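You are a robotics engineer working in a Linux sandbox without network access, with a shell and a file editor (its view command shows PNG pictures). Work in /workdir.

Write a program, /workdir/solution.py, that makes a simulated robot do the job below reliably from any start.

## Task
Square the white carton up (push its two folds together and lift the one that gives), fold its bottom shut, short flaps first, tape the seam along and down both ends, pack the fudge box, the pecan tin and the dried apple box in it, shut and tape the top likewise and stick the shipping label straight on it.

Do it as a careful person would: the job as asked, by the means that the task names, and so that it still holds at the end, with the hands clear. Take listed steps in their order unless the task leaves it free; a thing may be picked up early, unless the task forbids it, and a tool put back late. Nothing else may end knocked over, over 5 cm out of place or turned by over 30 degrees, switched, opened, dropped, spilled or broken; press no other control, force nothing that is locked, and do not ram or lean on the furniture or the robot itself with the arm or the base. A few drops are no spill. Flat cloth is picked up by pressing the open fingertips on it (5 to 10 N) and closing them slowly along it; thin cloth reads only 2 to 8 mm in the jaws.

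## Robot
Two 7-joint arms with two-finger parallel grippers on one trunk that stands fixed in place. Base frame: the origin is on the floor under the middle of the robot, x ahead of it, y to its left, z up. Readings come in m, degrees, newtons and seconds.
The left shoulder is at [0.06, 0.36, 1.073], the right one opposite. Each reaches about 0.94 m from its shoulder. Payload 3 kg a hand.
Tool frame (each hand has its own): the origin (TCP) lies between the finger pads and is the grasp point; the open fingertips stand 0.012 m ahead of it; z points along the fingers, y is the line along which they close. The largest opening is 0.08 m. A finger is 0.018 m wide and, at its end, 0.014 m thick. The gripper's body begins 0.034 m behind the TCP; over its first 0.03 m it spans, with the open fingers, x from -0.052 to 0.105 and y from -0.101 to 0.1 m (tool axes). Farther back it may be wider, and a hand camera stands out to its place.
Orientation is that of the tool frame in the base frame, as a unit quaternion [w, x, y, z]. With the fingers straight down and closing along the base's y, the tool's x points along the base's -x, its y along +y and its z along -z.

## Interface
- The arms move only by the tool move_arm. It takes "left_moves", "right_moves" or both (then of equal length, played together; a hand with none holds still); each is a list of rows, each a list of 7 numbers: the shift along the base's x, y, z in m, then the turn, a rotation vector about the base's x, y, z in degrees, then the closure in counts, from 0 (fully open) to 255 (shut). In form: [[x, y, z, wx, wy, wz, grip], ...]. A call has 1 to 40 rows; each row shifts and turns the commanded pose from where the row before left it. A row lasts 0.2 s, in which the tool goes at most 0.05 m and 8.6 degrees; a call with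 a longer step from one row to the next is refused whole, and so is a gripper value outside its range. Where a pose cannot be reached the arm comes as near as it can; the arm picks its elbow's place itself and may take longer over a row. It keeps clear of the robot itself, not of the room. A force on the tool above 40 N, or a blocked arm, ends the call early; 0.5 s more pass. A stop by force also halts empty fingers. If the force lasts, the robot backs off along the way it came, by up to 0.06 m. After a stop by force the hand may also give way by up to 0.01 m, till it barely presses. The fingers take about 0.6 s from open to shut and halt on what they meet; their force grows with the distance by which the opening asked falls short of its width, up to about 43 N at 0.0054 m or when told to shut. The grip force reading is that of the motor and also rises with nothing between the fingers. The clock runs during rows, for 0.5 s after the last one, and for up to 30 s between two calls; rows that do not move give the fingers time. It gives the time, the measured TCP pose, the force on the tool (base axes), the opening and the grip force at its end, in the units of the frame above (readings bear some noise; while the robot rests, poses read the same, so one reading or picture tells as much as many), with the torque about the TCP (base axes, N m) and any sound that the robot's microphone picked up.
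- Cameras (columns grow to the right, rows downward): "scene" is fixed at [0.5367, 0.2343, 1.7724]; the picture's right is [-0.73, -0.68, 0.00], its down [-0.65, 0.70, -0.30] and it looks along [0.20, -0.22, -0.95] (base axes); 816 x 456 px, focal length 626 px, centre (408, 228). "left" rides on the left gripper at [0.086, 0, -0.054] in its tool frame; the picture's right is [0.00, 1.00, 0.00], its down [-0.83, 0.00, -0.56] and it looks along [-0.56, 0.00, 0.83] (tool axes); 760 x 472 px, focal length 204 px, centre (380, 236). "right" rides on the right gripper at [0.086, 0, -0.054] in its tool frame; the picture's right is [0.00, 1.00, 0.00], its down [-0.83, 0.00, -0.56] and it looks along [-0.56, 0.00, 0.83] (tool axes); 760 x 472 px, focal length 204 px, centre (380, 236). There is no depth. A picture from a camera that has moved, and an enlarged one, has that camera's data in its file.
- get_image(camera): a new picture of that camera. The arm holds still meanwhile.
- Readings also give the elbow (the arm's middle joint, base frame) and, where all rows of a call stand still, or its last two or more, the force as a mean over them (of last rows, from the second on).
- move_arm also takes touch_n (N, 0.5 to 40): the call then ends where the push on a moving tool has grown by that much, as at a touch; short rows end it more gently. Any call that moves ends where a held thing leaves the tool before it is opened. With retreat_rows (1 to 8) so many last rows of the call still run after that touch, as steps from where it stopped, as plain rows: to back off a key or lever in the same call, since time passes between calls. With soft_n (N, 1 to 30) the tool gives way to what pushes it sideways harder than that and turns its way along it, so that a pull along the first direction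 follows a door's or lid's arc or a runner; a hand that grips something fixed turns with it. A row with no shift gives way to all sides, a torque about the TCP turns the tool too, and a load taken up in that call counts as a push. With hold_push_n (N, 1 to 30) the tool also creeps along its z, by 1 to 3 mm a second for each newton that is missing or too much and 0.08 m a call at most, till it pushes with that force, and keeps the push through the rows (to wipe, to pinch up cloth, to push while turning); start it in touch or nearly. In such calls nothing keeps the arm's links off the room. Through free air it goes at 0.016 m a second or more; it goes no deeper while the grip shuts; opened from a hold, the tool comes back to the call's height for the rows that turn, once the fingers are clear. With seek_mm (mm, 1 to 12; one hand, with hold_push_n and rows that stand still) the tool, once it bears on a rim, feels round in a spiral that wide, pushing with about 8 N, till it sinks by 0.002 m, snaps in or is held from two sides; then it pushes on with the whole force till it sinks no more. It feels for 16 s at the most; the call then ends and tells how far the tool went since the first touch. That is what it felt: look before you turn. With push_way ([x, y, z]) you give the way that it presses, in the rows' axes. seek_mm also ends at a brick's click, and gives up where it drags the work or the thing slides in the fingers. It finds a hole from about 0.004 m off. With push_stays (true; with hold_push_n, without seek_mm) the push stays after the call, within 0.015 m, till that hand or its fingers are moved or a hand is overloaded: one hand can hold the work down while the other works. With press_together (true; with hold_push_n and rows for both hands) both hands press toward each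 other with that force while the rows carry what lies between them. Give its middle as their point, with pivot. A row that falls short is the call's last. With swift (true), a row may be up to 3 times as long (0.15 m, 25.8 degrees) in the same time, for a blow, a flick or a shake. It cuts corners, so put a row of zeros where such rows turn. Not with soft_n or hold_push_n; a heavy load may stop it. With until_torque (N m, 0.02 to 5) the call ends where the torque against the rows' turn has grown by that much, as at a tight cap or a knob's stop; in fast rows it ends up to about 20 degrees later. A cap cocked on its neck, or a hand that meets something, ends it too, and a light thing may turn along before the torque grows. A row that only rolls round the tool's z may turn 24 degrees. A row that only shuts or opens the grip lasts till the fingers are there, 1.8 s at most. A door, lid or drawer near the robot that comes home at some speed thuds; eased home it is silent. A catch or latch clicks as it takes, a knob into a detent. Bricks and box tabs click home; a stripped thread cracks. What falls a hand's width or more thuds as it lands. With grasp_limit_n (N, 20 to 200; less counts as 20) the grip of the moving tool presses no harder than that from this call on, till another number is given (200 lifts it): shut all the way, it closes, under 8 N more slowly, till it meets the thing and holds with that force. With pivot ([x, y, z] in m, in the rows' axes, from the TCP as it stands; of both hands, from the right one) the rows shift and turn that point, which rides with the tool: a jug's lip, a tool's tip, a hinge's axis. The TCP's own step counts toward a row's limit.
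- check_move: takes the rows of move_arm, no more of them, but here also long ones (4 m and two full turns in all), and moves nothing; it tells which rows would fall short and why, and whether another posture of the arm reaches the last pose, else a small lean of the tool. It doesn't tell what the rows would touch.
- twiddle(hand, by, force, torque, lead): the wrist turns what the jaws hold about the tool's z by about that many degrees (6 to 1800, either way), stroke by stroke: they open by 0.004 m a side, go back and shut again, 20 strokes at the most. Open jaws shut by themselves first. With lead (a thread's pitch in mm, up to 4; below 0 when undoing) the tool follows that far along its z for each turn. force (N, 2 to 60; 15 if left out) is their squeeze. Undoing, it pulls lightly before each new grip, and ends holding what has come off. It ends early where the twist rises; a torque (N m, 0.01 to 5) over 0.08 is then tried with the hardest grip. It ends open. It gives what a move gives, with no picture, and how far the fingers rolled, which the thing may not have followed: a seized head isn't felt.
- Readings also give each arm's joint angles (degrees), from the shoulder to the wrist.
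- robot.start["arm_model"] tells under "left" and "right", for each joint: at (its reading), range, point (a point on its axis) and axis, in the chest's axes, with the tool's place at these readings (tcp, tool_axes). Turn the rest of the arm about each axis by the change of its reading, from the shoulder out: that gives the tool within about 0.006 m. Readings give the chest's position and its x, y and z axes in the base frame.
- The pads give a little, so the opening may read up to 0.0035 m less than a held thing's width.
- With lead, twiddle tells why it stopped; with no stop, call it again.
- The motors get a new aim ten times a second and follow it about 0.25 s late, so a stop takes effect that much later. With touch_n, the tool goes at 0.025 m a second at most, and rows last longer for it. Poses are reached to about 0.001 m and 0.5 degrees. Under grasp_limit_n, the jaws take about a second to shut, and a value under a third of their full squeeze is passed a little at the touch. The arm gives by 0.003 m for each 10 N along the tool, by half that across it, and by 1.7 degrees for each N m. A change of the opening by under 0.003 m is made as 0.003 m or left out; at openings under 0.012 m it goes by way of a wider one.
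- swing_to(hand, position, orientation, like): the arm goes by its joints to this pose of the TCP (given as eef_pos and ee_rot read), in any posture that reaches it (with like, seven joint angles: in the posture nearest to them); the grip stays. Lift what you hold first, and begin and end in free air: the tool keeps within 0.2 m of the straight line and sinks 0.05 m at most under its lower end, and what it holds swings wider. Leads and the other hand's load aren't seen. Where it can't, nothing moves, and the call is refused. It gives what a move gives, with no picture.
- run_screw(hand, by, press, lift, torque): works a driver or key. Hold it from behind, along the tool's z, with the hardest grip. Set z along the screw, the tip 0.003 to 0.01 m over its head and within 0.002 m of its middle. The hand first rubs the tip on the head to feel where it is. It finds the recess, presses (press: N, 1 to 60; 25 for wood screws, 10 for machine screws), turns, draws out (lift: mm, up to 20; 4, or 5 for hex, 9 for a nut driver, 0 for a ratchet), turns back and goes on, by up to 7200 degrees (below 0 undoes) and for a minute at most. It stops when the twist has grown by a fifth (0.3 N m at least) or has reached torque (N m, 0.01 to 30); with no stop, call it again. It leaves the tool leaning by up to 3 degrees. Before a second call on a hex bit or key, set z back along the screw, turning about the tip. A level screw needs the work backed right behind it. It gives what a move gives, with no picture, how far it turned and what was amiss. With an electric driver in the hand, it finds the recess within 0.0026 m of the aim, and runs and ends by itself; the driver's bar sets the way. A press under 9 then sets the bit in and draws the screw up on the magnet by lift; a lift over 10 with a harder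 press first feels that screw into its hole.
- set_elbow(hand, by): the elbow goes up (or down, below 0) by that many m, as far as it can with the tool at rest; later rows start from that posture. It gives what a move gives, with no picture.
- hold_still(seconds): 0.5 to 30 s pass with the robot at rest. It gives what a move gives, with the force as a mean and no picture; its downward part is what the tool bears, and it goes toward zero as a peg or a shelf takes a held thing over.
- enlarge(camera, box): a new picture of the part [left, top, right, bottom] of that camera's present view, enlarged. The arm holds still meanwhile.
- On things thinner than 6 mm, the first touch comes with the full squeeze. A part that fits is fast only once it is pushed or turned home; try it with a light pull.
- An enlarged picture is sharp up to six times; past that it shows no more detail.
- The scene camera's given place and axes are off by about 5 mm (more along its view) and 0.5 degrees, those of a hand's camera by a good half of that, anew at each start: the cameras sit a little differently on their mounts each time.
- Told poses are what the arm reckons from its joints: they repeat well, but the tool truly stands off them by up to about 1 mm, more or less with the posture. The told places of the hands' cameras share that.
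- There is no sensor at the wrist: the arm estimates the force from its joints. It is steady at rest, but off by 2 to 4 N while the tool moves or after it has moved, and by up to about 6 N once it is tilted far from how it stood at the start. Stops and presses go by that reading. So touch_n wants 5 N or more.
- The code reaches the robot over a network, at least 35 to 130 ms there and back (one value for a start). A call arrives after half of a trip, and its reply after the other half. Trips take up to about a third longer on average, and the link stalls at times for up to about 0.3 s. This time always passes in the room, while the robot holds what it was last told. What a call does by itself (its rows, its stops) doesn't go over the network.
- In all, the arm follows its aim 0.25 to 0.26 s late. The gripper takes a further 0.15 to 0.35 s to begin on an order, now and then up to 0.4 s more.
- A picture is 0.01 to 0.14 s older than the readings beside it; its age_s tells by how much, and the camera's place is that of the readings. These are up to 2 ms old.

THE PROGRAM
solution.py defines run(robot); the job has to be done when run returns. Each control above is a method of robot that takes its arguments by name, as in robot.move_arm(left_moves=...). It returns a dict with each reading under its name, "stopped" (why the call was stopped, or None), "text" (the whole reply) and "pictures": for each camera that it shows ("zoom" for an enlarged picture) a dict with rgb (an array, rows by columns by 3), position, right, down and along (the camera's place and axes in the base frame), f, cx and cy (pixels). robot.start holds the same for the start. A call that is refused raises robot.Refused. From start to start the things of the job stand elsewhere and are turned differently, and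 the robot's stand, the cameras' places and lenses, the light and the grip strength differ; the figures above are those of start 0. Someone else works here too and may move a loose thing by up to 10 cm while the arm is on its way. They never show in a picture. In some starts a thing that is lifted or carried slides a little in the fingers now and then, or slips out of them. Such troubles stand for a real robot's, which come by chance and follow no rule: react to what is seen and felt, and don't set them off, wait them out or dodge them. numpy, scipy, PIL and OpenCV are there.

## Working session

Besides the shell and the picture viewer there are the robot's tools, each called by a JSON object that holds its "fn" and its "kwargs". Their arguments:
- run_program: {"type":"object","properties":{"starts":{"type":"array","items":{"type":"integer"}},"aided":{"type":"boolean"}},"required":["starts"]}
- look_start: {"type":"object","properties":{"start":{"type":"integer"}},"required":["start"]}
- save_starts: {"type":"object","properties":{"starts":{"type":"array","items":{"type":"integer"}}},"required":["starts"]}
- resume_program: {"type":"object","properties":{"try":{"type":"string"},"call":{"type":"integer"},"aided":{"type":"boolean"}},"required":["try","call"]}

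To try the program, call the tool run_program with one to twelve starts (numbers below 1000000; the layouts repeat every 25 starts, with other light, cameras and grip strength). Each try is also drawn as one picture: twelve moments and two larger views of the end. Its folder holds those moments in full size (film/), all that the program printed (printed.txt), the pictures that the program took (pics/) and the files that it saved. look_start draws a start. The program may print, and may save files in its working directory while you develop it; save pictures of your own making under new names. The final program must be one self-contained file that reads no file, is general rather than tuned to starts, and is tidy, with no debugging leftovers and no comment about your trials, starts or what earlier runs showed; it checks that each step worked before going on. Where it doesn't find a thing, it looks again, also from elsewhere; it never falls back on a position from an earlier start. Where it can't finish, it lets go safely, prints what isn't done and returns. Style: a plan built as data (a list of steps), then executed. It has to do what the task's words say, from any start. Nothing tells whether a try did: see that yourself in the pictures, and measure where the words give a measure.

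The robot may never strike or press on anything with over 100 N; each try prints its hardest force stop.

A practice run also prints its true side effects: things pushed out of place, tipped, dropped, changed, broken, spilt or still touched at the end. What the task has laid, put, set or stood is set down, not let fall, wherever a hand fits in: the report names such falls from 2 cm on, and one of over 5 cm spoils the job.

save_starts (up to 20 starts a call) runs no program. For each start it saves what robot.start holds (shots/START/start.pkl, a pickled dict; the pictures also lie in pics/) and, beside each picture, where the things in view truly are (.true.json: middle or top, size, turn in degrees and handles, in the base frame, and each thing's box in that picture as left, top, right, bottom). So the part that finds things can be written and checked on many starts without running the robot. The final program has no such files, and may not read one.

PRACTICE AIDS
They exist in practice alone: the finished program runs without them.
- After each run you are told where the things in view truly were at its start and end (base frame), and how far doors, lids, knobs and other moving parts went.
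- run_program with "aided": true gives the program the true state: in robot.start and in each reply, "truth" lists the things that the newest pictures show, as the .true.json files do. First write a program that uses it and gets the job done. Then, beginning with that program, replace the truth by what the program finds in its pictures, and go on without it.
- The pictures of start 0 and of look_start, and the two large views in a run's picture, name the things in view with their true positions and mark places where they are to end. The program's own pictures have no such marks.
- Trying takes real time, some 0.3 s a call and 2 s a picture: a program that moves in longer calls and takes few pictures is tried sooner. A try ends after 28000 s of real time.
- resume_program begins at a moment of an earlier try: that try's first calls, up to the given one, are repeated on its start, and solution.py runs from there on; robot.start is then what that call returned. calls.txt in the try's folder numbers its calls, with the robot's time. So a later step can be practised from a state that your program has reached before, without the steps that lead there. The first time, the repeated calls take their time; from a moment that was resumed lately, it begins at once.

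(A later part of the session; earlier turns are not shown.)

```bash
cd /workdir && cat src/e_job.py
```

```text
# ---------------------------------------------------------------- the job

class Job(Handling):
    """The steps of the job. Each raises Trouble unless it has worked, and can then be begun again."""

    def survey(self):
        scene = self.scene
        for views in self.lookouts():
            scene.chart_table(views)
            if not scene.carton:
                scene.seek_flat_carton(views)
            missing = [name for name in KINDS if name not in scene.things and not scene.seek(name, views)]
            if scene.carton and not missing:
                scene.chart_clutter(views)
                self.station = self.choose_station()
                return
        raise Trouble("not found: " + ", ".join(missing or [CARTON]))

    def choose_station(self):
        """The place to work on the carton: well on the table, clear of fixed things and within reach."""
        scene = self.scene
        spots = GRID[(GRID[..., 0] > 0.54) & (GRID[..., 0] < 0.82) & (abs(GRID[..., 1] - 0.15) < 0.25)][::3]
        fixed = scene.heights(but=[*LOOSE, CARTON])
        loose = [scene.heights_of(name) for name in LOOSE]
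        needed = ceiling(np.vstack([scene.things[GUN].roof(), hand_points(scene.things[GUN].pose(GUN_GRASP)),
                                    hand_points(scene.things[FEEDER].pose(peeling(-0.02, 0.007, 0.024)))]))
        stretch = np.linalg.norm(spots[:, :2] - self.rig.arms[RIGHT].shoulder[:2], axis=1)
        farthest, choices = pinching(LEFT, scene.carton._replace(shear=90, rim=ON_BOTTOM), -35, 0, 72), []
        for yaw in range(-15, 6, 5):
            room, lid = (spots[:, None] + points @ rot(Z, yaw).T for points in (WORK_ROOM, LID))
            feet = spots[:, None] + block((-0.095, 0.095), (-END, END), [0]) @ rot(Z, yaw).T
            cost = 60 * np.maximum(0, stretch - 0.79) + 15 * abs(spots[:, 0] - 0.67) + 10 * abs(spots[:, 1] - 0.13) + 0.03 * abs(yaw)
            cost += 500 * np.maximum(0, 0.015 - self.rig.arms[LEFT].slack(farthest.turned(rot(Z, yaw)).moved(spots)))
            cost += 3 * (cells(fixed, room) > room[..., 2]).sum(axis=1) + 500 * cells(depth(~scene.table), feet).max(axis=1)
            cost += sum((cells(chart, room) > room[..., 2]).any(axis=1) for chart in loose) + 4 * pokes(lid, needed)
            choices.append((cost.min(), Place(*spots[cost.argmin(), :2], yaw)))
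        return min(choices)[1]

    # -------- squaring and turning the carton

    def squaring_place(self):
        """The best place to square the carton at, and the room that it takes there and on the way there."""
        scene, start = self.scene, self.scene.carton.place
        stages = [squaring(2, 0, 0.022), squaring(40, 0.14), squaring(90, 0.14)]
        sheet = lattice(((-0.127, 0.127), (-FOLD, FOLD), (0, 0)), 0.015)
        needs = [sheet] + [hand_points(pose) for stage in stages for pose in stage.values()]
        if start.yaw < -90:
            needs += [sheet @ rot(Z, turn) for turn in range(15, 180, 15)]
        needs = np.vstack(needs)
        needs = needs[needs[:, 2] < 0.08]
        charts = [(40, scene.heights(but=[*LOOSE, CARTON]))] + [(2, scene.heights_of(name)) for name in LOOSE]
        offside = depth(depth(scene.table) < 0.03)

        def room(place):
            way = [start.toward(place._replace(yaw=start.yaw), part).point(sheet) for part in (0.5, 1)]
            return np.vstack([place.point(needs), *way])

        def cost(place):
            points = room(place)
            slack = min(self.rig.arms[side].slack(place.pose(stage[side])) for stage in stages for side in HANDS)
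            hits = [weight * min(1, (cells(chart, points) > points[:, 2]).sum() / weight) for weight, chart in charts]
            return (sum(hits) + 300 * max(0, 0.015 - slack) + 15 * max(0, 0.68 - place.x) + (place != start) + 5 * place.distance(start)
                    + 300 * cells(offside, place.point(block([-0.05], (-0.18, FOLD), [0]))).max())

        shifts = [(x, y) for x in sweep(-0.1, 0.1, 0.02) for y in sweep(-0.1, 0.14, 0.02)]
        yaws = {wrap(start.yaw, 180), self.station.yaw}
        best = min([start] + [Place(start.x + x, start.y + y, yaw) for x, y in shifts for yaw in yaws],
                   key=lambda place: cost(place) + 100 * (place.yaw < -90))
        return best, room(best)

    def drag(self, goal):
        """Press on the flat carton and slide it to the goal."""
        rig, carton = self.rig, self.scene.carton
        start = carton.place
        path = [start.pose(DRAGGING)] + [goal._replace(yaw=yaw).pose(DRAGGING) for yaw in sweep(start.yaw, goal.yaw, 4)]
        self.outcomes = [carton.at(start.toward(goal, part)) for part in (0.4, 0.7, 1)]
        self.travel(BASE, {LEFT: path[0].moved(0.025 * Z)}, 0.14, {LEFT: path})
        rig.move(start, {LEFT: [DRAGGING]}, 0.004)
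        rig.move(BASE, {LEFT: path}, 0.01)
        rig.shift(LEFT, 0.03 * Z, 0.01)
        self.observe(*self.outcomes[1:])

    def clear_table(self):
        """Move aside what would be in the way of the work, and the carton to where both its folds are free."""
        self.go_home(*HANDS)
        for _ in range(4):
            goal, room = self.squaring_place()
            for name in (TIN, APPLE, FUDGE, GUN):
                self.make_handy(name, np.vstack([room, self.station.point(WORK_ROOM)]))
            if goal == self.scene.carton.place or self.scene.carton.shear > 15:
                return
            self.drag(goal)
        raise Trouble("the carton does not slide to where there is room")

    def square_up(self):
        """Push the folds together, lift the right one, and fold a short flap in to keep the carton square."""
        rig, carton = self.rig, self.scene.carton
        if carton.shear > SQUARE:
            return
        shear = carton.shear if carton.shear > 15 else 2
        place = carton.place.shifted(0, WIDTH / 2 * (cos(shear) - 1))
        slide = float(np.clip(WIDTH / 2 - place.local(self.station.point((0, 0, 0)))[1], 0.08, 0.14))
        squared, ready = place.shifted(0, WIDTH / 2 - slide), squaring(shear, 0, 0.022)
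        stages = both(lambda side: [squaring(angle, slide)[side] for angle in [shear, *RISE[RISE[:, 0] > shear + 3, 0]]])
        reach_in = [tip_at(vec(0, 0.14, 0.06), lean(LEFT, 60), PAD, 0.03), locking(0, 0.03), locking(0, 0.004)]
        fold_in = [locking(angle) for angle in sweep(0, 110, 5)]
        then = {**stages, LEFT: stages[LEFT] + [pose.moved((WIDTH / 2 - slide) * Y) for pose in reach_in + fold_in]}
        self.outcomes = [carton.at(squared, shear=angle) for angle in (40, 85)]
        self.travel(place, both(lambda side: ready[side].moved(0.02 * Z)), 0.14, then, direct=True)
        rig.move(place, both(lambda side: [ready[side]]), 0.005)
        rig.move(place, both(lambda side: stages[side][:3]), 0.003)
        rig.move(place, both(lambda side: stages[side][2:]), 0.007, 3.5)
        rig.grip([RIGHT], 0.07)
        rig.shift(RIGHT, -0.009 * Z, 0.002)
        rig.move(squared, {LEFT: reach_in}, 0.02)
        rig.move(squared, {LEFT: fold_in}, 0.007)
        rig.move(squared, {LEFT: [locking(angle) for angle in sweep(105, 30, 15)] + [locking(30, 0.04)]}, 0.02)
        rig.move(squared, {RIGHT: [tip_at(vec(0, -0.125, 0.175), lean(RIGHT, 20), PAD, 0.07)]}, 0.01)
        if self.observe(carton.at(squared, shear=85, left=50)).shear < SQUARE:
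            raise Trouble("the carton has not stayed square")

    def stand_up(self):
        """Take the carton by a long flap and stand it at the station, mouth up."""
        rig, carton = self.rig, self.scene.carton
        if carton.lying:
            rim, place = carton.rim, carton.place
            ready = place.pose(lifting(rim, 0, 0.05))
            path = [place.toward(self.station, angle / 90).pose(lifting(rim, angle, 0, 0.004 + 0.004 * sin(2 * angle))) for angle in sweep(0, 90, 5)]
            self.outcomes = [carton.at(place.toward(self.station, part), lying=part < 0.5) for part in (0.4, 0.6, 1)]
            self.travel(BASE, {LEFT: ready.backed(0.05)}, 0.24, {LEFT: path}, direct=True)
            rig.move(BASE, {LEFT: [ready]}, 0.02)
            self.pinch(LEFT)
            rig.move(BASE, {LEFT: path}, 0.02, 6)
            rig.grip([LEFT], 0.03)
            rig.move(BASE, {LEFT: [rig.aim[LEFT].backed(0.06)]})
            if self.observe(*self.outcomes[::2]).lying:
                raise Trouble("the carton has not stood up")
        self.centre()

    def lay_down(self):
        """Clasp the carton between both hands and lay it on its side, its open end toward the robot."""
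        rig, carton = self.rig, self.scene.carton
        if carton.lying:
            return
        place = carton.place
        self.outcomes = [Carton(*place, 180 - carton.shear, 0, 0, 0, 0, ON_BOTTOM, True)]
        rig.fly(place, both(lambda side: [clasping(side, 0, -0.03, 0.05), clasping(side, 0, -0.012)]))
        rig.move(place, both(lambda side: [clasping(side, 0, 0.007)]), 0.004)
        rig.move(place, both(lambda side: [clasping(side, angle, 0.007, 0.008) for angle in sweep(0, 90, 6)]), 0.012, 6.1)
        rig.move(place, both(lambda side: [clasping(side, 90, 0.007, 0.001), clasping(side, 90, -0.003, 0.001)]), 0.004)
        rig.move(place, both(lambda side: [clasping(side, 90, -0.02), clasping(side, 90, -0.03, 0.1)]), 0.03)
        if not self.observe().lying:
            raise Trouble("the carton has not turned over")

    def spin(self):
        """Turn the shut carton by quarter turns till its taped end has come to the right."""
        rig, scene = self.rig, self.scene
        for _ in range(6):
            turned = (scene.carton.yaw - self.station.yaw + 15) % 180 - 15
            carton = scene.carton = scene.carton._replace(yaw=self.station.yaw + turned)
            if turned < 25 and self.taped(RIGHT):
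                return
            wall, half, offset = (0, SIDE, 0.085) if turned < 75 else (90, END, 0.052)
            place, at, first = carton.place._replace(yaw=self.station.yaw), partial(nudging, carton.rim, half, offset), turned - wall
            self.outcomes = [carton._replace(yaw=place.yaw + wall + angle) for angle in (45, 90)]
            rig.fly(place, {side: [at(side, first, 0.015, 0.06)] for side in HANDS})
            rig.move(place, {side: [at(side, first, 0.015)] for side in HANDS}, 0.02)
            if max(rig.give(side)[2] for side in HANDS) > 0.008:
                raise Trouble("a finger has come down on the carton")
            rig.move(place, {side: [at(side, angle) for angle in sweep(first, 90, 5)] for side in HANDS}, 0.012)
            rig.move(place, {side: [at(side, 90, 0.012), at(side, 90, 0.015, 0.06)] for side in HANDS}, 0.02)
            self.observe(self.outcomes[1])
        raise Trouble("the carton has not turned round")

    # -------- flaps

    def fold_short_flaps(self):
        """Fold both short flaps in and leave the left hand holding them down."""
        rig, carton = self.rig, self.scene.carton
        if max(carton.near, carton.far) > 25 and min(carton.left, carton.right) > 45:
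            return
        place, rim = carton.place, carton.rim
        start = {LEFT: carton.left, RIGHT: carton.right}
        ready = both(lambda side: pushing_in(side, rim, start[side], 0.008 if start[side] < -20 else 0.014))
        rig.fly(place, both(lambda side: [ready[side].moved((0, side * 0.035, 0.08))]))
        rig.move(place, both(lambda side: [ready[side].moved((0, side * 0.035, 0.008)), ready[side]]), 0.03)
        together = abs(start[LEFT] - start[RIGHT]) < 30
        for sides in [HANDS] if together else [[side] for side in sorted(HANDS, key=start.get, reverse=True)]:
            count = len(sweep(start[sides[0]], 103, 8))
            rig.move(place, {side: [pushing_in(side, rim, angle) for angle in np.linspace(start[side], 103, count)]
                             + [pushing_in(side, rim, 103, -0.006)] for side in sides}, 0.008)
        rig.move(place, {LEFT: [pushing_in(LEFT, rim, angle, 0.004) for angle in (90, 60)]
                         + [tip_at(vec(0, 0.13, rim + 0.09), lean(LEFT, 60), PAD, 0.05)]}, 0.02)
        place = self.observe(carton._replace(left=58, right=105), hands=[LEFT]).place
        rig.fly(place, {LEFT: [bridging(rim, 0.07, 0.11), bridging(rim, 0.02, 0.06)]})
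        rig.move(place, {LEFT: [bridging(rim, 0.016, 0.04), bridging(rim, 0.004, 0.015), bridging(rim, 0, -0.004)]}, 0.008)
        rig.move(place, {RIGHT: [pushing_in(RIGHT, rim, 90, 0.01), tip_at(vec(-0.02, -0.15, rim + 0.045), lean(RIGHT, 70), PAD, 0.05)]}, 0.02)
        if self.observe(self.scene.carton._replace(left=90, right=90), hands=[RIGHT]).right < 68:
            raise Trouble("the short flaps are not down")
        self.scene.carton = self.scene.carton._replace(far=carton.far)

    def fold_long_flaps(self):
        """Crease both long flaps in over the short ones, which then stay under them."""
        rig, carton = self.rig, self.scene.carton
        place, rim, tilt = carton.place, carton.rim, 85

        def seize(side, angle):
            rig.fly(place, {side: [pinching(side, carton, angle, 0.05, tilt, 0.06).moved(0.04 * Z),
                                   pinching(side, carton, angle, 0.05, tilt, 0.04)]},
                    {side: [pinching(side, carton, later, 0, tilt) for later in (angle, 40, 75)]}, direct=True)
            rig.move(place, {side: [pinching(side, carton, angle, 0.05, tilt)]}, 0.02)
            self.pinch(side)

        def bend(sides, first, last, step=5):
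            rig.move(place, {side: [pinching(side, carton, angle, 0, tilt) for angle in sweep(first, last, step)] for side in sides}, 0.015)

        def release(side):
            rig.grip([side], 0.03)
            rig.move(place, {side: [pinching(side, carton, 45, 0.03, tilt, 0.045)]}, 0.02)

        seize(RIGHT, carton.near)
        bend([RIGHT], carton.near, 40)
        rig.move(BASE, {LEFT: [rig.aim[LEFT].backed(0.11).jaws(0.05)]}, 0.03)
        bend([RIGHT], 40, 74)
        rig.fly(place, {LEFT: [tip_at(vec(0.05, 0.17, carton.rim + 0.13), lean(LEFT, 60), PAD, 0.05)]})
        seize(LEFT, carton.far)
        bend([LEFT], carton.far, 75)
        bend(HANDS, 70, 50, 8)
        release(RIGHT)
        rig.fly(place, {RIGHT: [holding(rim, 0.1, OPEN, 0.06), holding(rim, 0.07, OPEN).moved(-0.007 * X)]})
        rig.move(place, {RIGHT: [holding(rim, 0.05, OPEN).moved(-0.007 * X), holding(rim, 0.036, OPEN)]}, 0.005)
        release(LEFT)
        rig.move(place, {RIGHT: [holding(rim, 0.03, OPEN), holding(rim, 0.012, 0.05), holding(rim, 0, 0.03)]}, 0.004)
        rig.move(place, {RIGHT: [holding(rim, 0.08, 0.05)]}, 0.012)
        carton = self.observe(carton._replace(near=47, far=45))
        if min(carton.near, carton.far) < 30:
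            raise Trouble("the long flaps have not stayed folded")

    def spread_short_flaps(self):
        """Crease the short flaps outward so that a hand fits in."""
        rig, carton = self.rig, self.scene.carton
        place, rim, first = carton.place, carton.rim, min(0, -carton.left, -carton.right)
        rig.fly(place, both(lambda side: [pushing_out(side, rim, first, 0.015).moved(0.05 * Z)]))
        rig.move(place, both(lambda side: [pushing_out(side, rim, first, 0.012)]), 0.02)
        rig.move(place, both(lambda side: [pushing_out(side, rim, angle) for angle in sweep(first, 120, 6)]), 0.008)
        rig.move(place, both(lambda side: [pushing_out(side, rim, angle) for angle in sweep(105, 60, 15)]
                             + [pushing_out(side, rim, 50, 0.05)]), 0.02)
        if not self.observe(carton._replace(left=-64, right=-64)).spread:
            raise Trouble("the short flaps have not stayed open")

    def spread_long_flaps(self):
        rig, carton = self.rig, self.scene.carton
        place, start = carton.place, {LEFT: carton.far, RIGHT: carton.near}
        reachable = [angle for angle in range(-60, -35, 5) if rig.arms[LEFT].slack(place.pose(pinching(LEFT, carton, angle, 0, 72))) > 0.02]
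        peak = {LEFT: min(reachable, default=-35), RIGHT: -72}

        def clear(side, angle, opening, *shifts):
            return [pinching(side, carton, angle, opening, 72, out).moved(lift * Z) for out, lift in shifts]

        bends = both(lambda side: [pinching(side, carton, angle, 0, 72)
                                   for angle in np.r_[np.linspace(start[side], peak[side], 14), peak[side] * sweep(0.85, 0.5, 0.12)]])
        rig.fly(place, both(lambda side: clear(side, start[side], 0.04, (0.04, 0.07))), bends, direct=True)
        rig.move(place, both(lambda side: clear(side, start[side], 0.04, (0.03, 0.03), (0, 0))), 0.02)
        self.pinch(*HANDS)
        rig.move(place, bends, 0.015)
        rig.grip(HANDS, 0.03)
        rig.move(place, both(lambda side: clear(side, peak[side] / 2, 0.03, (0.04, 0.01), (0.06, 0.1))), 0.02)
        carton = self.observe(carton._replace(near=peak[RIGHT] / 2, far=peak[LEFT] / 2))
        if carton.near > -20 or carton.far > -5:
            raise Trouble("the long flaps have not stayed open")

    # -------- taping

    def taped(self, side):
        """Whether the last look showed tape on that half of the seam and down that end of the carton."""
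        carton = self.scene.carton
        strips = [block((-0.01, 0.01), side * sweep(0.01, 0.1, 0.01), [carton.rim + 0.002]),
                  block((-0.008, 0, 0.008), [side * END], carton.rim - sweep(0.012, 0.036, 0.006))]
        return all(self.views[side].shows((*TAPE, RED), carton.place.point(strip)).mean() > 0.7 for strip in strips)

    def hold_shut(self):
        """Bring both long flaps down with the right hand and press the carton onto the table."""
        rig, carton = self.rig, self.scene.carton
        place, rim, ajar = carton.place, carton.rim, min(carton.near, carton.far) < 75
        rig.fly(place, {RIGHT: [holding(rim, 0.1, OPEN, 0.04), holding(rim, 0.07, OPEN)]})
        if ajar:
            rig.move(place, {RIGHT: [holding(rim, 0.03, OPEN), holding(rim, 0.012, 0.05)]}, 0.005)
            place = self.observe(carton._replace(near=78, far=78), hands=[LEFT]).place
        rig.move(place, {RIGHT: [holding(rim, 0.01, 0.03)]}, 0.004 if ajar else 0.02)
        rig.move(place, {RIGHT: [holding(rim, -0.003, 0.03)]}, 0.003)
        if ajar and rig.give(RIGHT)[2] > 0.0085:
            raise Trouble("the long flaps have caught on each other")
        rig.shift(RIGHT, float(np.clip(rig.give(RIGHT)[2] - 0.0105, -0.01, 0.005)) * Z, 0.003)
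        self.observe(self.scene.carton._replace(near=90, far=90, left=90, right=90), hands=[LEFT])

    def feel(self, place, poses, direction, force):
        """Step the left hand through the poses till the push on it has grown by the force; give that pose's index."""
        rig, direction, pushes = self.rig, rot(Z, place.yaw) @ direction, []
        for index, pose in enumerate(poses):
            rig.move(place, {LEFT: [pose] * 3}, 0.003)
            pushes.append(rig.force(LEFT) @ direction)
            if pushes[-1] > np.mean(sorted(pushes)[:2]) + force:
                return index
        return -1

    def roll_tape(self):
        """Roll tape from past the middle of the seam to its left end and, against the right hand, down the wall; then cut it."""
        rig, carton = self.rig, self.scene.carton
        place, rim = carton.place, carton.rim

        def at(y, z, slant):
            on_wall = y > END + 0.008 or z < 0
            return Place(0, y, on_wall * (carton.shear - 90)).pose(rolling(0, rim + z, slant))

        course = [at(0.1, 0.05, 40), at(-0.008, 0.05, 38), at(-0.008, 0.028, 38), at(0.106, 0.012, 50),
                  at(0.125, -0.045, 65), at(0.13, -0.045, 28), at(0.21, -0.03, 35)]
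        self.carry(place.pose(poising(rim)), [place.pose(pose) for pose in course])
        rig.move(place, {LEFT: course[:3]})
        heights = sweep(0.023, 0.003, 0.002)
        z = heights[self.feel(place, [at(-0.008, z, 38) for z in heights], Z, 6)]
        rig.move(place, {LEFT: [at(0.07, z, 38), at(0.106, z - 0.001, 50)]}, 0.006, 4)
        rig.move(place, {RIGHT: [holding(rim, 0.012, 0.03), backing(carton, 0.027, 0.014), backing(carton, -0.012, 0.014), backing(carton, -0.012)]}, 0.012)
        corner = [at(END + 0.0145 * sin(angle), z - 0.009 * (1 - cos(angle)), 50 + angle / 6) for angle in range(0, 91, 15)]
        rig.move(place, {LEFT: corner}, 0.004, 4)
        ys = sweep(END + 0.015, END - 0.013, 0.002)
        y = ys[self.feel(place, [at(y, -0.003, 65) for y in ys], Y, 5.5)] - 0.002
        rig.move(place, {LEFT: [at(y, -0.045, 65)], RIGHT: [backing(carton, -0.04)]}, 0.005)
        rig.move(place, {LEFT: [at(y + max(0, 0.02 * sin(47 - slant)), -0.045, slant) for slant in (50, 42, 35, 28)],
                         RIGHT: [backing(carton, z) for z in (-0.036, -0.03, -0.025)]}, 0.01, 3)
        rig.move(place, {LEFT: [at(0.17, -0.045, 28)], RIGHT: [backing(carton, -0.025, 0.025)]}, 0.008)
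        rig.move(place, {LEFT: course[-1:], RIGHT: [backing(carton, 0.06, 0.03)]})

    def tape_half(self):
        """Hold the flaps shut, tape the left half of the seam and the left end, and put the gun down."""
        self.ready_gun()
        self.centre()
        if self.taped(LEFT):
            return
        self.hold_shut()
        self.take(self.approach(GUN, neat=True))
        self.roll_tape()
        self.set_down(self.scene.things[GUN].place)
        self.observe()
        if not self.taped(LEFT):
            raise Trouble("the tape has not stuck")

    def return_gun(self):
        gun, home = self.scene.things[GUN], self.gun_home
        vacant = not cells(self.scene.heights(but=[GUN, "clutter"], margin=0), gun.at(home).roof()).any()
        if vacant and (home.distance(gun) > 0.03 or abs(wrap(gun.yaw - home.yaw)) > 15) and self.choose_hold(GUN, spot=home):
            self.transfer(GUN, spot=home)

    # -------- packing and labelling

    def slot(self, thing):
        """The hand's pose for letting go of a thing low in the carton, clear of what is in it, and how the thing then lies."""
        (_, width, height), place, arm = thing.size, self.scene.carton.place, self.rig.arms[self.held.hand]
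        chart, choices = self.scene.heights(but=[thing.name, CARTON, "clutter"], margin=0), []
        for y, dip in SLOTS:
            lands = y + height * sin(dip)
            packed = thing.resting(place.shifted(packing(y, 0, dip).p[0], lands))
            under = np.maximum(cells(chart, packed.roof()), FLOOR)
            touching = under.max() + height * cos(dip) + width / 2 * abs(sin(dip))
            points = hand_points(place.pose(packing(y, 0, dip).jaws(width + 0.012)))
            z = max(touching + 0.003 * (dip == 0), 0.047 if dip else 0.071, (cells(chart, points) - points[:, 2]).max() + 0.003)
            cost = 30 * (z - touching) + 200 * max(0, under.max() + height - 0.087) + (under < under.max() - 0.005).mean()
            cost += 500 * max(0, 0.004 - arm.slack(place.pose(packing(y, 0.2, dip))))
            choices.append((cost + 0.01 * abs(dip) + 5 * abs(lands - PACKING_ORDER[thing.name]), y, z, dip, packed._replace(lift=under.max())))
        _, y, z, dip, packed = min(choices)
        return packing(y, z, dip), packed

    def packed(self, thing):
        return self.scene.carton.holds(thing) and thing.roof()[:, 2].max() < ON_BOTTOM - 0.005

    def pack(self, name):
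        rig, scene = self.rig, self.scene
        if self.packed(scene.things[name]):
            return
        self.make_handy(name)
        self.centre()
        self.take(self.approach(name, neat=True))
        (down, packed), place, hand = self.slot(scene.things[name]), scene.carton.place, self.held.hand
        above = down.moved((0.13 + packed.size[2] - down.p[2]) * Z)
        self.carry(place.pose(above))
        rig.move(place, {hand: [down.moved(0.02 * Z)]}, 0.02)
        with suppress(Trouble):
            rig.move(place, {hand: [down]}, 0.005)
        loose = down.jaws(packed.size[1] + 0.012)
        rig.grip([hand], loose.w)
        self.held, scene.things[name] = None, packed
        rig.move(place, {hand: [loose.moved(lift * Z) for lift in (0.02, 0.22 - down.p[2])]}, 0.03)
        if not self.packed(self.sight(name, hand)):
            raise Trouble(f"the {name} is not down in the carton")
        self.observe()

    def labelled(self):
        """Whether the last look showed the label over the near half of the tape, its edge along the seam."""
        xs, ys = sweep(-0.018, 0.018, 0.001), sweep(-0.045, 0.02, 0.004)
        bare = self.views[RIGHT].shows(TAPE, self.scene.carton.place.point(block(xs, ys, [ON_BOTTOM + 0.002])))
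        covered = np.ptp(xs) * (~bare).reshape(len(xs), -1).mean(axis=0)
        return covered.min() > 0.012 and abs(np.polyfit(ys, covered, 1)[0]) < sin(10)

    def lay_label(self):
        """Peel the label off the feeder, roll it onto the lid, and pin it there while the fingers come off its glue."""
        rig, scene = self.rig, self.scene
        if self.labelled():
            return
        feeder, place, hover = scene.things[FEEDER].place, scene.carton.place, peeling(-0.04, 0.16)
        nip = [peeling(-0.018, 0.007, 0.024), peeling(0.005, 0.007, 0.024), peeling(0.007, 0.014, 0.012), peeling(0.01, 0.023)]
        lift = [peeling(x, z) for x, z in ((0.006, 0.035), (-0.006, 0.06), (-0.03, 0.1))]
        way = [Place(*feeder.toward(place, 0.4)[:2], 40).pose(nipping(-0.04, 0.26, pitch=58)), place.pose(sticking(-0.035, 0.16))]
        roll = [sticking(y, z) for y, z in ((-0.035, 0.082), (-0.05, 0.065), (-0.06, 0.046), (-0.065, 0.028))]
        self.travel(feeder, {RIGHT: hover.jaws(OPEN)}, then={RIGHT: nip + lift})
        feeder = self.sight(FEEDER, RIGHT).place
        rig.move(feeder, {RIGHT: nip[:1]}, 0.025)
        for pose in nip[1:]:
            rig.move(feeder, {RIGHT: [pose]}, 0.005, grasp_limit_n=200)
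        rig.grip([RIGHT], 0)
        rig.move(feeder, {RIGHT: lift + [hover]}, 0.012)
        if scene.look(RIGHT)[0].shows(WHITE, feeder.point(lattice(((0, 0.05), (-0.03, 0.03), LABEL[:2, 2]), 0.005))).mean() > 0.4:
            raise Trouble("the label has stayed on the feeder")
        rig.fly(BASE, {RIGHT: way}, {RIGHT: [place.pose(pose) for pose in roll]}, direct=True)
        rig.move(place, {RIGHT: roll}, 0.005)
        rig.fly(place, {LEFT: [dabbing(0.06, 0.1), dabbing(0.022, 0.02)]})
        rig.move(place, {LEFT: [dabbing(0.022, -0.002)]}, 0.003)
        rig.grip([RIGHT], 0.012)
        rig.move(place, {RIGHT: [sticking(-0.095, 0.028, 0.012)]}, 0.003)
        rig.move(place, {RIGHT: [sticking(-0.19, 0.11, 0.012)], LEFT: [dabbing(0.022, 0.03)]}, 0.03)
        self.observe()
        if not self.labelled():
            raise Trouble("the label does not lie straight on the lid")

    def press_label(self):
        rig, place = self.rig, self.scene.carton.place
        rig.fly(place, {LEFT: [dabbing(0.06, 0.1), dabbing(0.032, 0.02)]})
        for opening, ys in ((0.04, sweep(0.032, -0.063, 0.02)), (0.012, sweep(-0.054, 0.022, 0.04))):
            rig.move(place, {LEFT: [dabbing(y, z, opening) for y in ys for z in (0.009, 0.004, 0.001, -0.002, -0.002, 0.009)]})
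        rig.shift(LEFT, 0.03 * Z)
        self.observe()
        if not self.labelled():
            raise Trouble("the label has not stuck")
```

```bash
cd /workdir && cat src/d_hand.py
```

```text
# ---------------------------------------------------------------- getting about, looking, and moving loose things

Hold = namedtuple("Hold", "name hand grasp")
NOWHERE = np.empty((0, 3))


class Handling:
    """What the steps of the job have in common."""

    def __init__(self, robot):
        self.rig = Rig(robot)
        self.scene = Scene(self.rig)
        self.station = self.gun_home = self.held = None
        self.lost, self.outcomes, self.views = set(), [], {}

    def travel(self, place, goals, height=0.28, then=None, direct=False):
        """Take the hands to their goals over the top of everything."""
        paths = {hand: over(place.inverse.pose(self.rig.aim[hand]), goal, height) for hand, goal in goals.items()}
        self.rig.fly(place, paths, then, direct)

    def go_home(self, *hands):
        """Take the hands to where they overlook the carton, elbows out."""
        rig = self.rig
        goals = {hand: self.station.pose(HOME[hand]) for hand in hands}
        goals = {hand: goal for hand, goal in goals.items() if np.linalg.norm(goal.p - rig.aim[hand].p) > 0.002}
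        if goals:
            self.travel(BASE, goals, 0.2)
        for hand, goal in goals.items():
            rig.settle(hand, rig.arms[hand].solve(goal, ELBOW_OUT, 60, keep_elbow=True)[0])

    def make_way(self, hand, pose):
        """Take the other hand aside if this one is to come near its half of the table."""
        if hand * self.station.local(pose.p)[1] < 0.1:
            self.travel(BASE, {-hand: SURVEY[-hand].moved((-0.15, -0.2 * hand, 0))})

    def lookouts(self):
        """Ever more pictures of the table, from one place after another."""
        views = []
        if self.station:
            self.travel(self.station, PEERING)
            views += self.scene.look(*HANDS)
        for shift in (0, (0.05, -0.08, 0), (-0.05, 0.1, 0.05)):
            self.travel(BASE, {hand: pose.moved(shift) for hand, pose in SURVEY.items()})
            views += self.scene.look(*HANDS)
            yield views

    def observe(self, *guesses, hands=HANDS):
        """Look at the carton with free hands and tell how it is, starting from guesses."""
        scene = self.scene
        self.go_home(*hands)
        views = scene.look(*hands)
        if not scene.seek_carton(views, guesses or [scene.carton, *self.outcomes]):
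            self.lost.add(CARTON)
            raise Trouble("the carton is not where it should be")
        self.views, self.outcomes = dict(zip(hands, views)), []
        return scene.carton

    # -------- after a mishap

    def let_go(self):
        """Set down what is held and take both hands off the work."""
        rig = self.rig
        for _ in range(3):
            if self.held:
                with suppress(Trouble):
                    rig.grip([self.held.hand], 0)
                    self.set_down(self.scene.things[self.held.name].place)
        if self.held:
            self.lose()
        for hand in HANDS:
            with suppress(Trouble):
                rig.grip([hand], min(OPEN, rig.opening(hand) + 0.02))
                if rig.aim[hand].p[2] < 0.27:
                    rig.move(BASE, {hand: [rig.aim[hand].backed(0.045)]}, 0.015)
            with suppress(Trouble):
                rig.shift(hand, max(0, 0.3 - rig.aim[hand].p[2]) * Z)

    def lose(self):
        self.lost.add(self.held.name)
        self.held = None

    def recover(self):
        """See how the carton is now, and find what has been lost."""
        scene = self.scene
        if CARTON in self.lost:
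            self.search(CARTON, scene.seek_lost_carton)
        elif self.station:
            self.observe()
        for name in list(self.lost):
            self.search(name, partial(scene.seek, name, lost=True))

    def search(self, name, seek):
        if not any(map(seek, self.lookouts())):
            raise Trouble(f"the {name} is not to be found")
        self.lost.remove(name)
        self.observe()

    def sight(self, name, *hands):
        """Look at a thing where it is thought to be and tell how it lies."""
        if not self.scene.seek(name, self.scene.look(*hands)):
            self.lost.add(name)
            raise Trouble(f"the {name} is not where it should be")
        return self.scene.things[name]

    # -------- choosing grasps and places

    def feasible(self, hand, pose, chart):
        """Whether the hand can take a pose near the table, whose heights the chart gives."""
        points = hand_points(pose)
        return (points[:, 2] > cells(chart, points) + 0.003).all() and self.rig.arms[hand].reaches(pose)

    def holds(self, thing, neat):
        """The feasible ways to take a thing, best first. A neat one serves for packing it or taping with it."""
        teams, barred = [[LEFT], [RIGHT]] if thing.name == GUN else [[RIGHT, LEFT]], 0
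        if neat and thing.name == GUN:
            teams = [[LEFT]] if self.station.local(thing.pose(GUN_GRASP).p)[1] > 0.1 else []
        elif neat:
            barred = ON_FLAPS * footprint(self.station.point(block((-0.135, 0.135), (-0.2, 0.2), [0])))
            teams = [[hand for hand in teams[0] if self.rig.arms[hand].slack(self.station.pose(packing(0.03 * hand, 0.2, 0))) > 0.008]]
        charts = [np.maximum(self.scene.heights([thing.name], margin), barred) for margin in (0.015, 0.005)[not neat:]]
        return (Hold(thing.name, hand, grasp) for hands, chart, grasp in product(teams, charts, grasps(thing, neat)) for hand in hands
                if self.feasible(hand, thing.pose(grasp), chart))

    def onward(self, hold, neat, spot):
        """The poses that follow the hover over a thing, which is to be used or set down at the spot."""
        thing = self.scene.things[hold.name]
        pose = thing.pose(hold.grasp)
        if neat and hold.name == GUN:
            return [pose, passing()[0] if thing.stance else self.station.pose(poising(self.scene.carton.rim))]
        return [pose, *over(pose, spot.pose(hold.grasp), 0.1)] if spot else [pose]

    def choose_hold(self, name, neat=False, spot=None):
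        """The best way to take a thing that the arm can go through with, if there is one."""
        rig, chart = self.rig, self.scene.heights(but=[name], margin=0)
        for hold in islice(self.holds(self.scene.things[name], neat), 30):
            then = self.onward(hold, neat, spot)
            if ((not spot or self.feasible(hold.hand, then[-1], chart))
                    and rig.route(hold.hand, over(rig.aim[hold.hand], hovering(then[0])), then)[1] < EASY):
                return hold
        return None

    def free_spot(self, hold, room):
        """The nearest place out of the way where a thing can be set down and taken again neatly, or failing that, taken in any way."""
        (name, hand, grasp), scene, rig = hold, self.scene, self.rig
        thing, arm, room = scene.things[name], rig.arms[hand], [self.station.point(WORK_ROOM), room]
        if name != GUN:
            room.append(hand_points(scene.things[GUN].pose(GUN_GRASP)))
        limit, inland = cv2.erode(ceiling(np.vstack(room)), np.ones((5, 5))), depth(scene.table) > 0.02
        chart, crowded = (scene.heights(but=[name], margin=margin) for margin in (0.01, 0.01 if name == GUN else 0.04))
        spots = [Place(x, y, thing.yaw + turn) for x, y, _ in GRID[::4, ::4][(inland & (crowded == 0) & (limit > 0))[::4, ::4]]
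                 for turn in (range(-180, 180, 20) if name == GUN else range(-90, 91, 30))]
        roof = thing.resting(BASE).roof()
        makeshift = None
        for spot in sorted(spots, key=lambda spot: spot.distance(thing) + 0.001 * abs(spot.yaw - thing.yaw)):
            top, pose = spot.point(roof), spot.pose(grasp)
            if (arm.slack(pose) > 0 and cells(inland, top).mean() > 0.93 and not cells(crowded, top).any() and not pokes(top, limit)
                    and self.feasible(hand, pose, chart) and rig.route(hand, [hovering(pose)], [pose], direct=True)[1] < EASY):
                if any(self.handy(later, spot) for later in self.holds(thing.resting(spot), neat=True)):
                    return spot
                if not makeshift and spot.distance(arm.shoulder) < 0.72 and spot.distance(thing) + 0.001 * abs(spot.yaw - thing.yaw) > 0.08:
                    makeshift = spot
        if not makeshift:
            raise Trouble(f"there is no room for the {name}")
        return makeshift

    def handy(self, hold, spot):
        """Whether the hold is well within reach when the thing lies at the spot, and turned to suit the wrist."""
        arm, pose = self.rig.arms[hold.hand], spot.pose(hold.grasp)
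        twist = wrap(bearing(pose.R[:, 0]) - bearing(pose.p - arm.shoulder))
        return arm.slack(pose) > 0.02 and (-85 < twist < -40 if hold.name == GUN else abs(twist - 30 * hold.hand) < 45)

    # -------- taking and setting down

    def approach(self, name, neat=False, spot=None):
        """Come down close over a thing that is seen to lie still, and tell how to take it."""
        rig, things = self.rig, self.scene.things
        for _ in range(4):
            thing, hold = things[name], self.choose_hold(name, neat, spot)
            if not hold:
                raise Trouble(f"the {name} can't be reached")
            then = self.onward(hold, neat, spot)
            self.make_way(hold.hand, then[0])
            self.travel(BASE, {hold.hand: hovering(then[0])}, then={hold.hand: then})
            if self.lies_still(thing, hold.hand):
                rig.move(things[name], {hold.hand: [hold.grasp.backed(0.025).moved(0.01 * Z)] * 3}, 0.02)
                if self.scene.confirms(name, self.scene.look(hold.hand)):
                    return hold
        raise Trouble(f"the {name} does not stay in its place")

    def lies_still(self, thing, hand):
        seen = self.sight(thing.name, *HANDS if thing.askew else [hand])
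        turn = wrap(seen.yaw - thing.yaw, thing.period)
        if seen.stance == thing.stance:
            self.scene.things[thing.name] = seen.turned_to(thing.yaw + turn)
        return seen.stance == thing.stance and seen.place.distance(thing) < 0.012 and abs(turn) < 12

    def check_held(self):
        name, hand, _ = self.held
        if abs(self.rig.opening(hand) - (np.ptp(HANDLE[:, 1]) if name == GUN else self.scene.things[name].size[1])) > 0.018:
            self.lose()
            raise Trouble(f"the {name} is not in the hand")

    def take(self, hold):
        (name, hand, grasp), rig = hold, self.rig
        thing = self.scene.things[name]
        if name == GUN:
            self.gun_home = self.gun_home or thing.place
        rig.move(thing, {hand: [grasp.backed(0.025), grasp]}, 0.007)
        self.held = hold
        rig.grip([hand], 0, grasp_limit_n=200 if name == GUN else 20)
        self.check_held()
        rig.shift(hand, 0.02 * Z, 0.01)

    def carry(self, goal, then=()):
        """Take what is held to a pose of the hand, as low as the things on the way allow."""
        (name, hand, grasp), start = self.held, self.rig.aim[self.held.hand]
        roof, chart = self.scene.things[name].resting(BASE).roof(), self.scene.heights(but=[name], margin=0.02)
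        bulk = np.vstack([(np.vstack([roof, roof * (1, 1, 0)]) - grasp.p) @ grasp.R, HAND_POINTS])

        def clear(height):
            ends = [pose.moved(max(0, height - pose.p[2]) * Z) for pose in (start, goal)]
            points = np.vstack([bulk @ pose.R.T + pose.p for pose in ends[:1] + between(*ends)])
            return (points[:, 2] > cells(chart, points) + 0.025).all()

        self.travel(BASE, {hand: goal.jaws(0)}, next(filter(clear, sweep(0.05, 0.5, 0.01)), 0.5), {hand: then}, direct=name == GUN)
        self.check_held()

    def set_down(self, spot):
        self.check_held()
        (name, hand, grasp), rig = self.held, self.rig
        self.carry(spot.pose(grasp.moved(0.02 * Z)))
        rig.move(spot, {hand: [grasp.jaws(0).moved(0.0015 * Z)]}, 0.005)
        rig.grip([hand], grasp.w)
        self.held, self.scene.things[name] = None, self.scene.things[name].resting(spot)
        rig.move(spot, {hand: [grasp.moved(0.03 * Z), grasp.moved(0.11 * Z)]}, 0.03)

    def transfer(self, name, room=NOWHERE, spot=None):
        """Move a thing to the spot, or else to a handy place outside the room."""
        hold = self.approach(name, spot=spot)
        spot = spot or self.free_spot(hold, room)
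        self.take(hold)
        self.set_down(spot)
        self.go_home(hold.hand)
        self.go_home(*HANDS)

    def make_handy(self, name, room=NOWHERE):
        """See to it that a thing lies outside the room and can be taken neatly."""
        for _ in range(3):
            if not pokes(self.scene.things[name].roof(), ceiling(room)) and self.choose_hold(name, neat=True):
                return
            self.uncover(name, room)
            self.transfer(name, room)

    def uncover(self, name, room):
        """Move away the neighbours that bar the way to a thing."""
        scene, thing = self.scene, self.scene.things[name]
        around = thing.place.point(lattice(((-0.12, 0.12), (-0.12, 0.12), (0, 0)), 0.015))
        beside = pokes(scene.carton.place.point(LID), ceiling(around)) and not scene.carton.lying and not scene.carton.holds(thing)
        if beside and not self.choose_hold(name):
            self.slide(self.place_off(thing))
        for other in sorted((scene.things[other] for other in LOOSE if other != name), key=thing.place.distance):
            if (thing.place.distance(other) < 0.2 and not scene.carton.holds(other)
                    and not self.choose_hold(name) and self.choose_hold(other.name)):
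                self.transfer(other.name, np.vstack([room, around]))

    # -------- shifting the carton

    def pinch(self, *hands):
        self.rig.grip(hands, 0, grasp_limit_n=200)
        if not all(0.0015 < self.rig.opening(hand) < 0.007 for hand in hands):
            raise Trouble("the flap is not between the fingers")

    def contents(self):
        return [name for name in GOODS if self.scene.carton.holds(self.scene.things[name])]

    def place_off(self, thing):
        """The place farthest from the thing that the carton can be slid to."""
        carton, chart = self.scene.carton, self.scene.heights(but=[CARTON, *self.contents()], margin=0)
        bare = (chart == 0) & (depth(self.scene.table) > 0.01)
        places = [carton.place.shifted(x, y) for x, y, _ in lattice(((-0.03, 0.09), (-0.15, 0.15), (0, 0)), 0.03)]
        return max((place for place in places
                    if all(cells(bare, carton.place.toward(place, part).point(LID)).all() for part in (0.5, 1))
                    and all(self.feasible(side, place.pose(sliding(side, carton, 0.03)), chart) for side in HANDS)),
                   key=thing.place.distance, default=carton.place)

    def slide(self, goal):
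        """Take the standing carton between both hands and slide it to the goal."""
        rig, carton, things = self.rig, self.scene.carton, self.scene.things
        start, contents = carton.place, self.contents()
        steps = both(lambda side: [sliding(side, carton, gap).moved(lift * Z) for gap, lift in ((0.04, 0.07), (0.03, 0.02), (0.01, 0))])
        held = both(lambda side: sliding(side, carton, -0.007))
        self.outcomes = [carton.at(goal)]
        rig.fly(start, both(lambda side: steps[side][:1]), steps, direct=True)
        rig.move(start, steps, 0.02)
        rig.move(start, both(lambda side: [sliding(side, carton, 0), held[side]]), 0.004)
        if carton.spread:
            self.pinch(*HANDS)
        rig.move(BASE, both(lambda side: [start.toward(goal, part).pose(held[side].moved(0.004 * Z)) for part in sweep(0, 1, 0.2)]), 0.012)
        rig.move(goal, both(lambda side: [held[side], sliding(side, carton, 0)]), 0.004)
        rig.grip(HANDS, steps[LEFT][0].w)
        for name in contents:
            things[name] = things[name].at(goal.shifted(*start.inverse.shifted(*things[name].place)))
        rig.move(goal, both(lambda side: steps[side][::-1]), 0.02)
        self.observe(carton.at(goal))

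    def centre(self):
        """See to it that the standing carton is at the station."""
        for _ in range(2):
            carton = self.scene.carton
            if self.station.distance(carton) > 0.025 or abs(carton.yaw - self.station.yaw) > 8:
                self.slide(self.station)

    # -------- righting a fallen gun

    def tip_gun_over(self):
        """Tip the gun from its edge onto a side, the proper one if there is room."""
        rig, scene, gun = self.rig, self.scene, self.scene.things[GUN]
        chart, proper = scene.heights(but=[GUN], margin=0.005), sin(GUN_RESTS[gun.stance][0])
        bare = (chart == 0) & (depth(scene.table) > 0.01)
        sides = sorted((proper, -proper), key=lambda side: not cells(bare, gun.place.point(0.11 * side * Y)))
        for side, tilt, turn, hand in product(sides, (20, 40, 60), range(0, 360, 30), HANDS):
            stroke = [gun.pose(Pose(vec(0, side * y, 0.095), rot(Z, turn) @ reaching(tilt), 0)) for y in (-0.06, 0.03)]
            if (all(self.feasible(hand, pose, chart) for pose in stroke) and self.feasible(hand, stroke[0], scene.heights(margin=0))
                    and rig.route(hand, over(rig.aim[hand], stroke[0]), stroke)[1] < EASY):
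                self.make_way(hand, stroke[0])
                self.travel(BASE, {hand: stroke[0].moved(0.06 * Z)}, then={hand: stroke})
                self.lost.add(GUN)
                rig.move(BASE, {hand: stroke}, 0.008)
                self.recover()
                return
        raise Trouble("the tape gun can't be tipped over")

    def roll_gun_over(self):
        """Hold the gun up, and let the right hand roll it round by the end of its handle."""
        rig, gun = self.rig, self.scene.things[GUN]
        left, turn = passing()[0], [passing(roll)[1] for roll in sweep(0, -180, 30)]
        self.make_way(LEFT, left)
        self.take(self.approach(GUN, neat=True))
        self.carry(left)
        self.travel(BASE, {RIGHT: turn[0].backed(0.045).jaws(0.06)}, then={RIGHT: turn})
        rig.move(BASE, {RIGHT: [turn[0].jaws(0.06)]}, 0.015)
        self.lost.add(GUN)
        self.hand_over(LEFT, 0.07)
        rig.move(BASE, {RIGHT: turn})
        rig.move(BASE, {LEFT: [left.jaws(0.06)]}, 0.015)
        self.hand_over(RIGHT, 0.045)
        self.make_way(LEFT, left)
        self.held, self.scene.things[GUN] = Hold(GUN, LEFT, GUN_GRASP), gun._replace(stance=0)
        self.set_down(gun.place.shifted(0, -2 * GUN_GRASP.p[1]))
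        self.recover()

    def hand_over(self, giver, distance):
        rig = self.rig
        rig.grip([-giver], 0, grasp_limit_n=200)
        if rig.opening(-giver) < 0.015:
            raise Trouble("the tape gun is not in the other hand")
        rig.grip([giver], 0.06)
        rig.move(BASE, {giver: [rig.aim[giver].backed(distance)]}, 0.02)

    def ready_gun(self):
        """See to it that the gun lies on its proper side, handy and out of the way."""
        for _ in range(3):
            if self.scene.things[GUN].stance > 1:
                self.tip_gun_over()
                continue
            self.make_handy(GUN, self.station.point(WORK_ROOM))
            if not self.scene.things[GUN].stance:
                return
            self.roll_gun_over()
        raise Trouble("the tape gun does not lie on its proper side")
```

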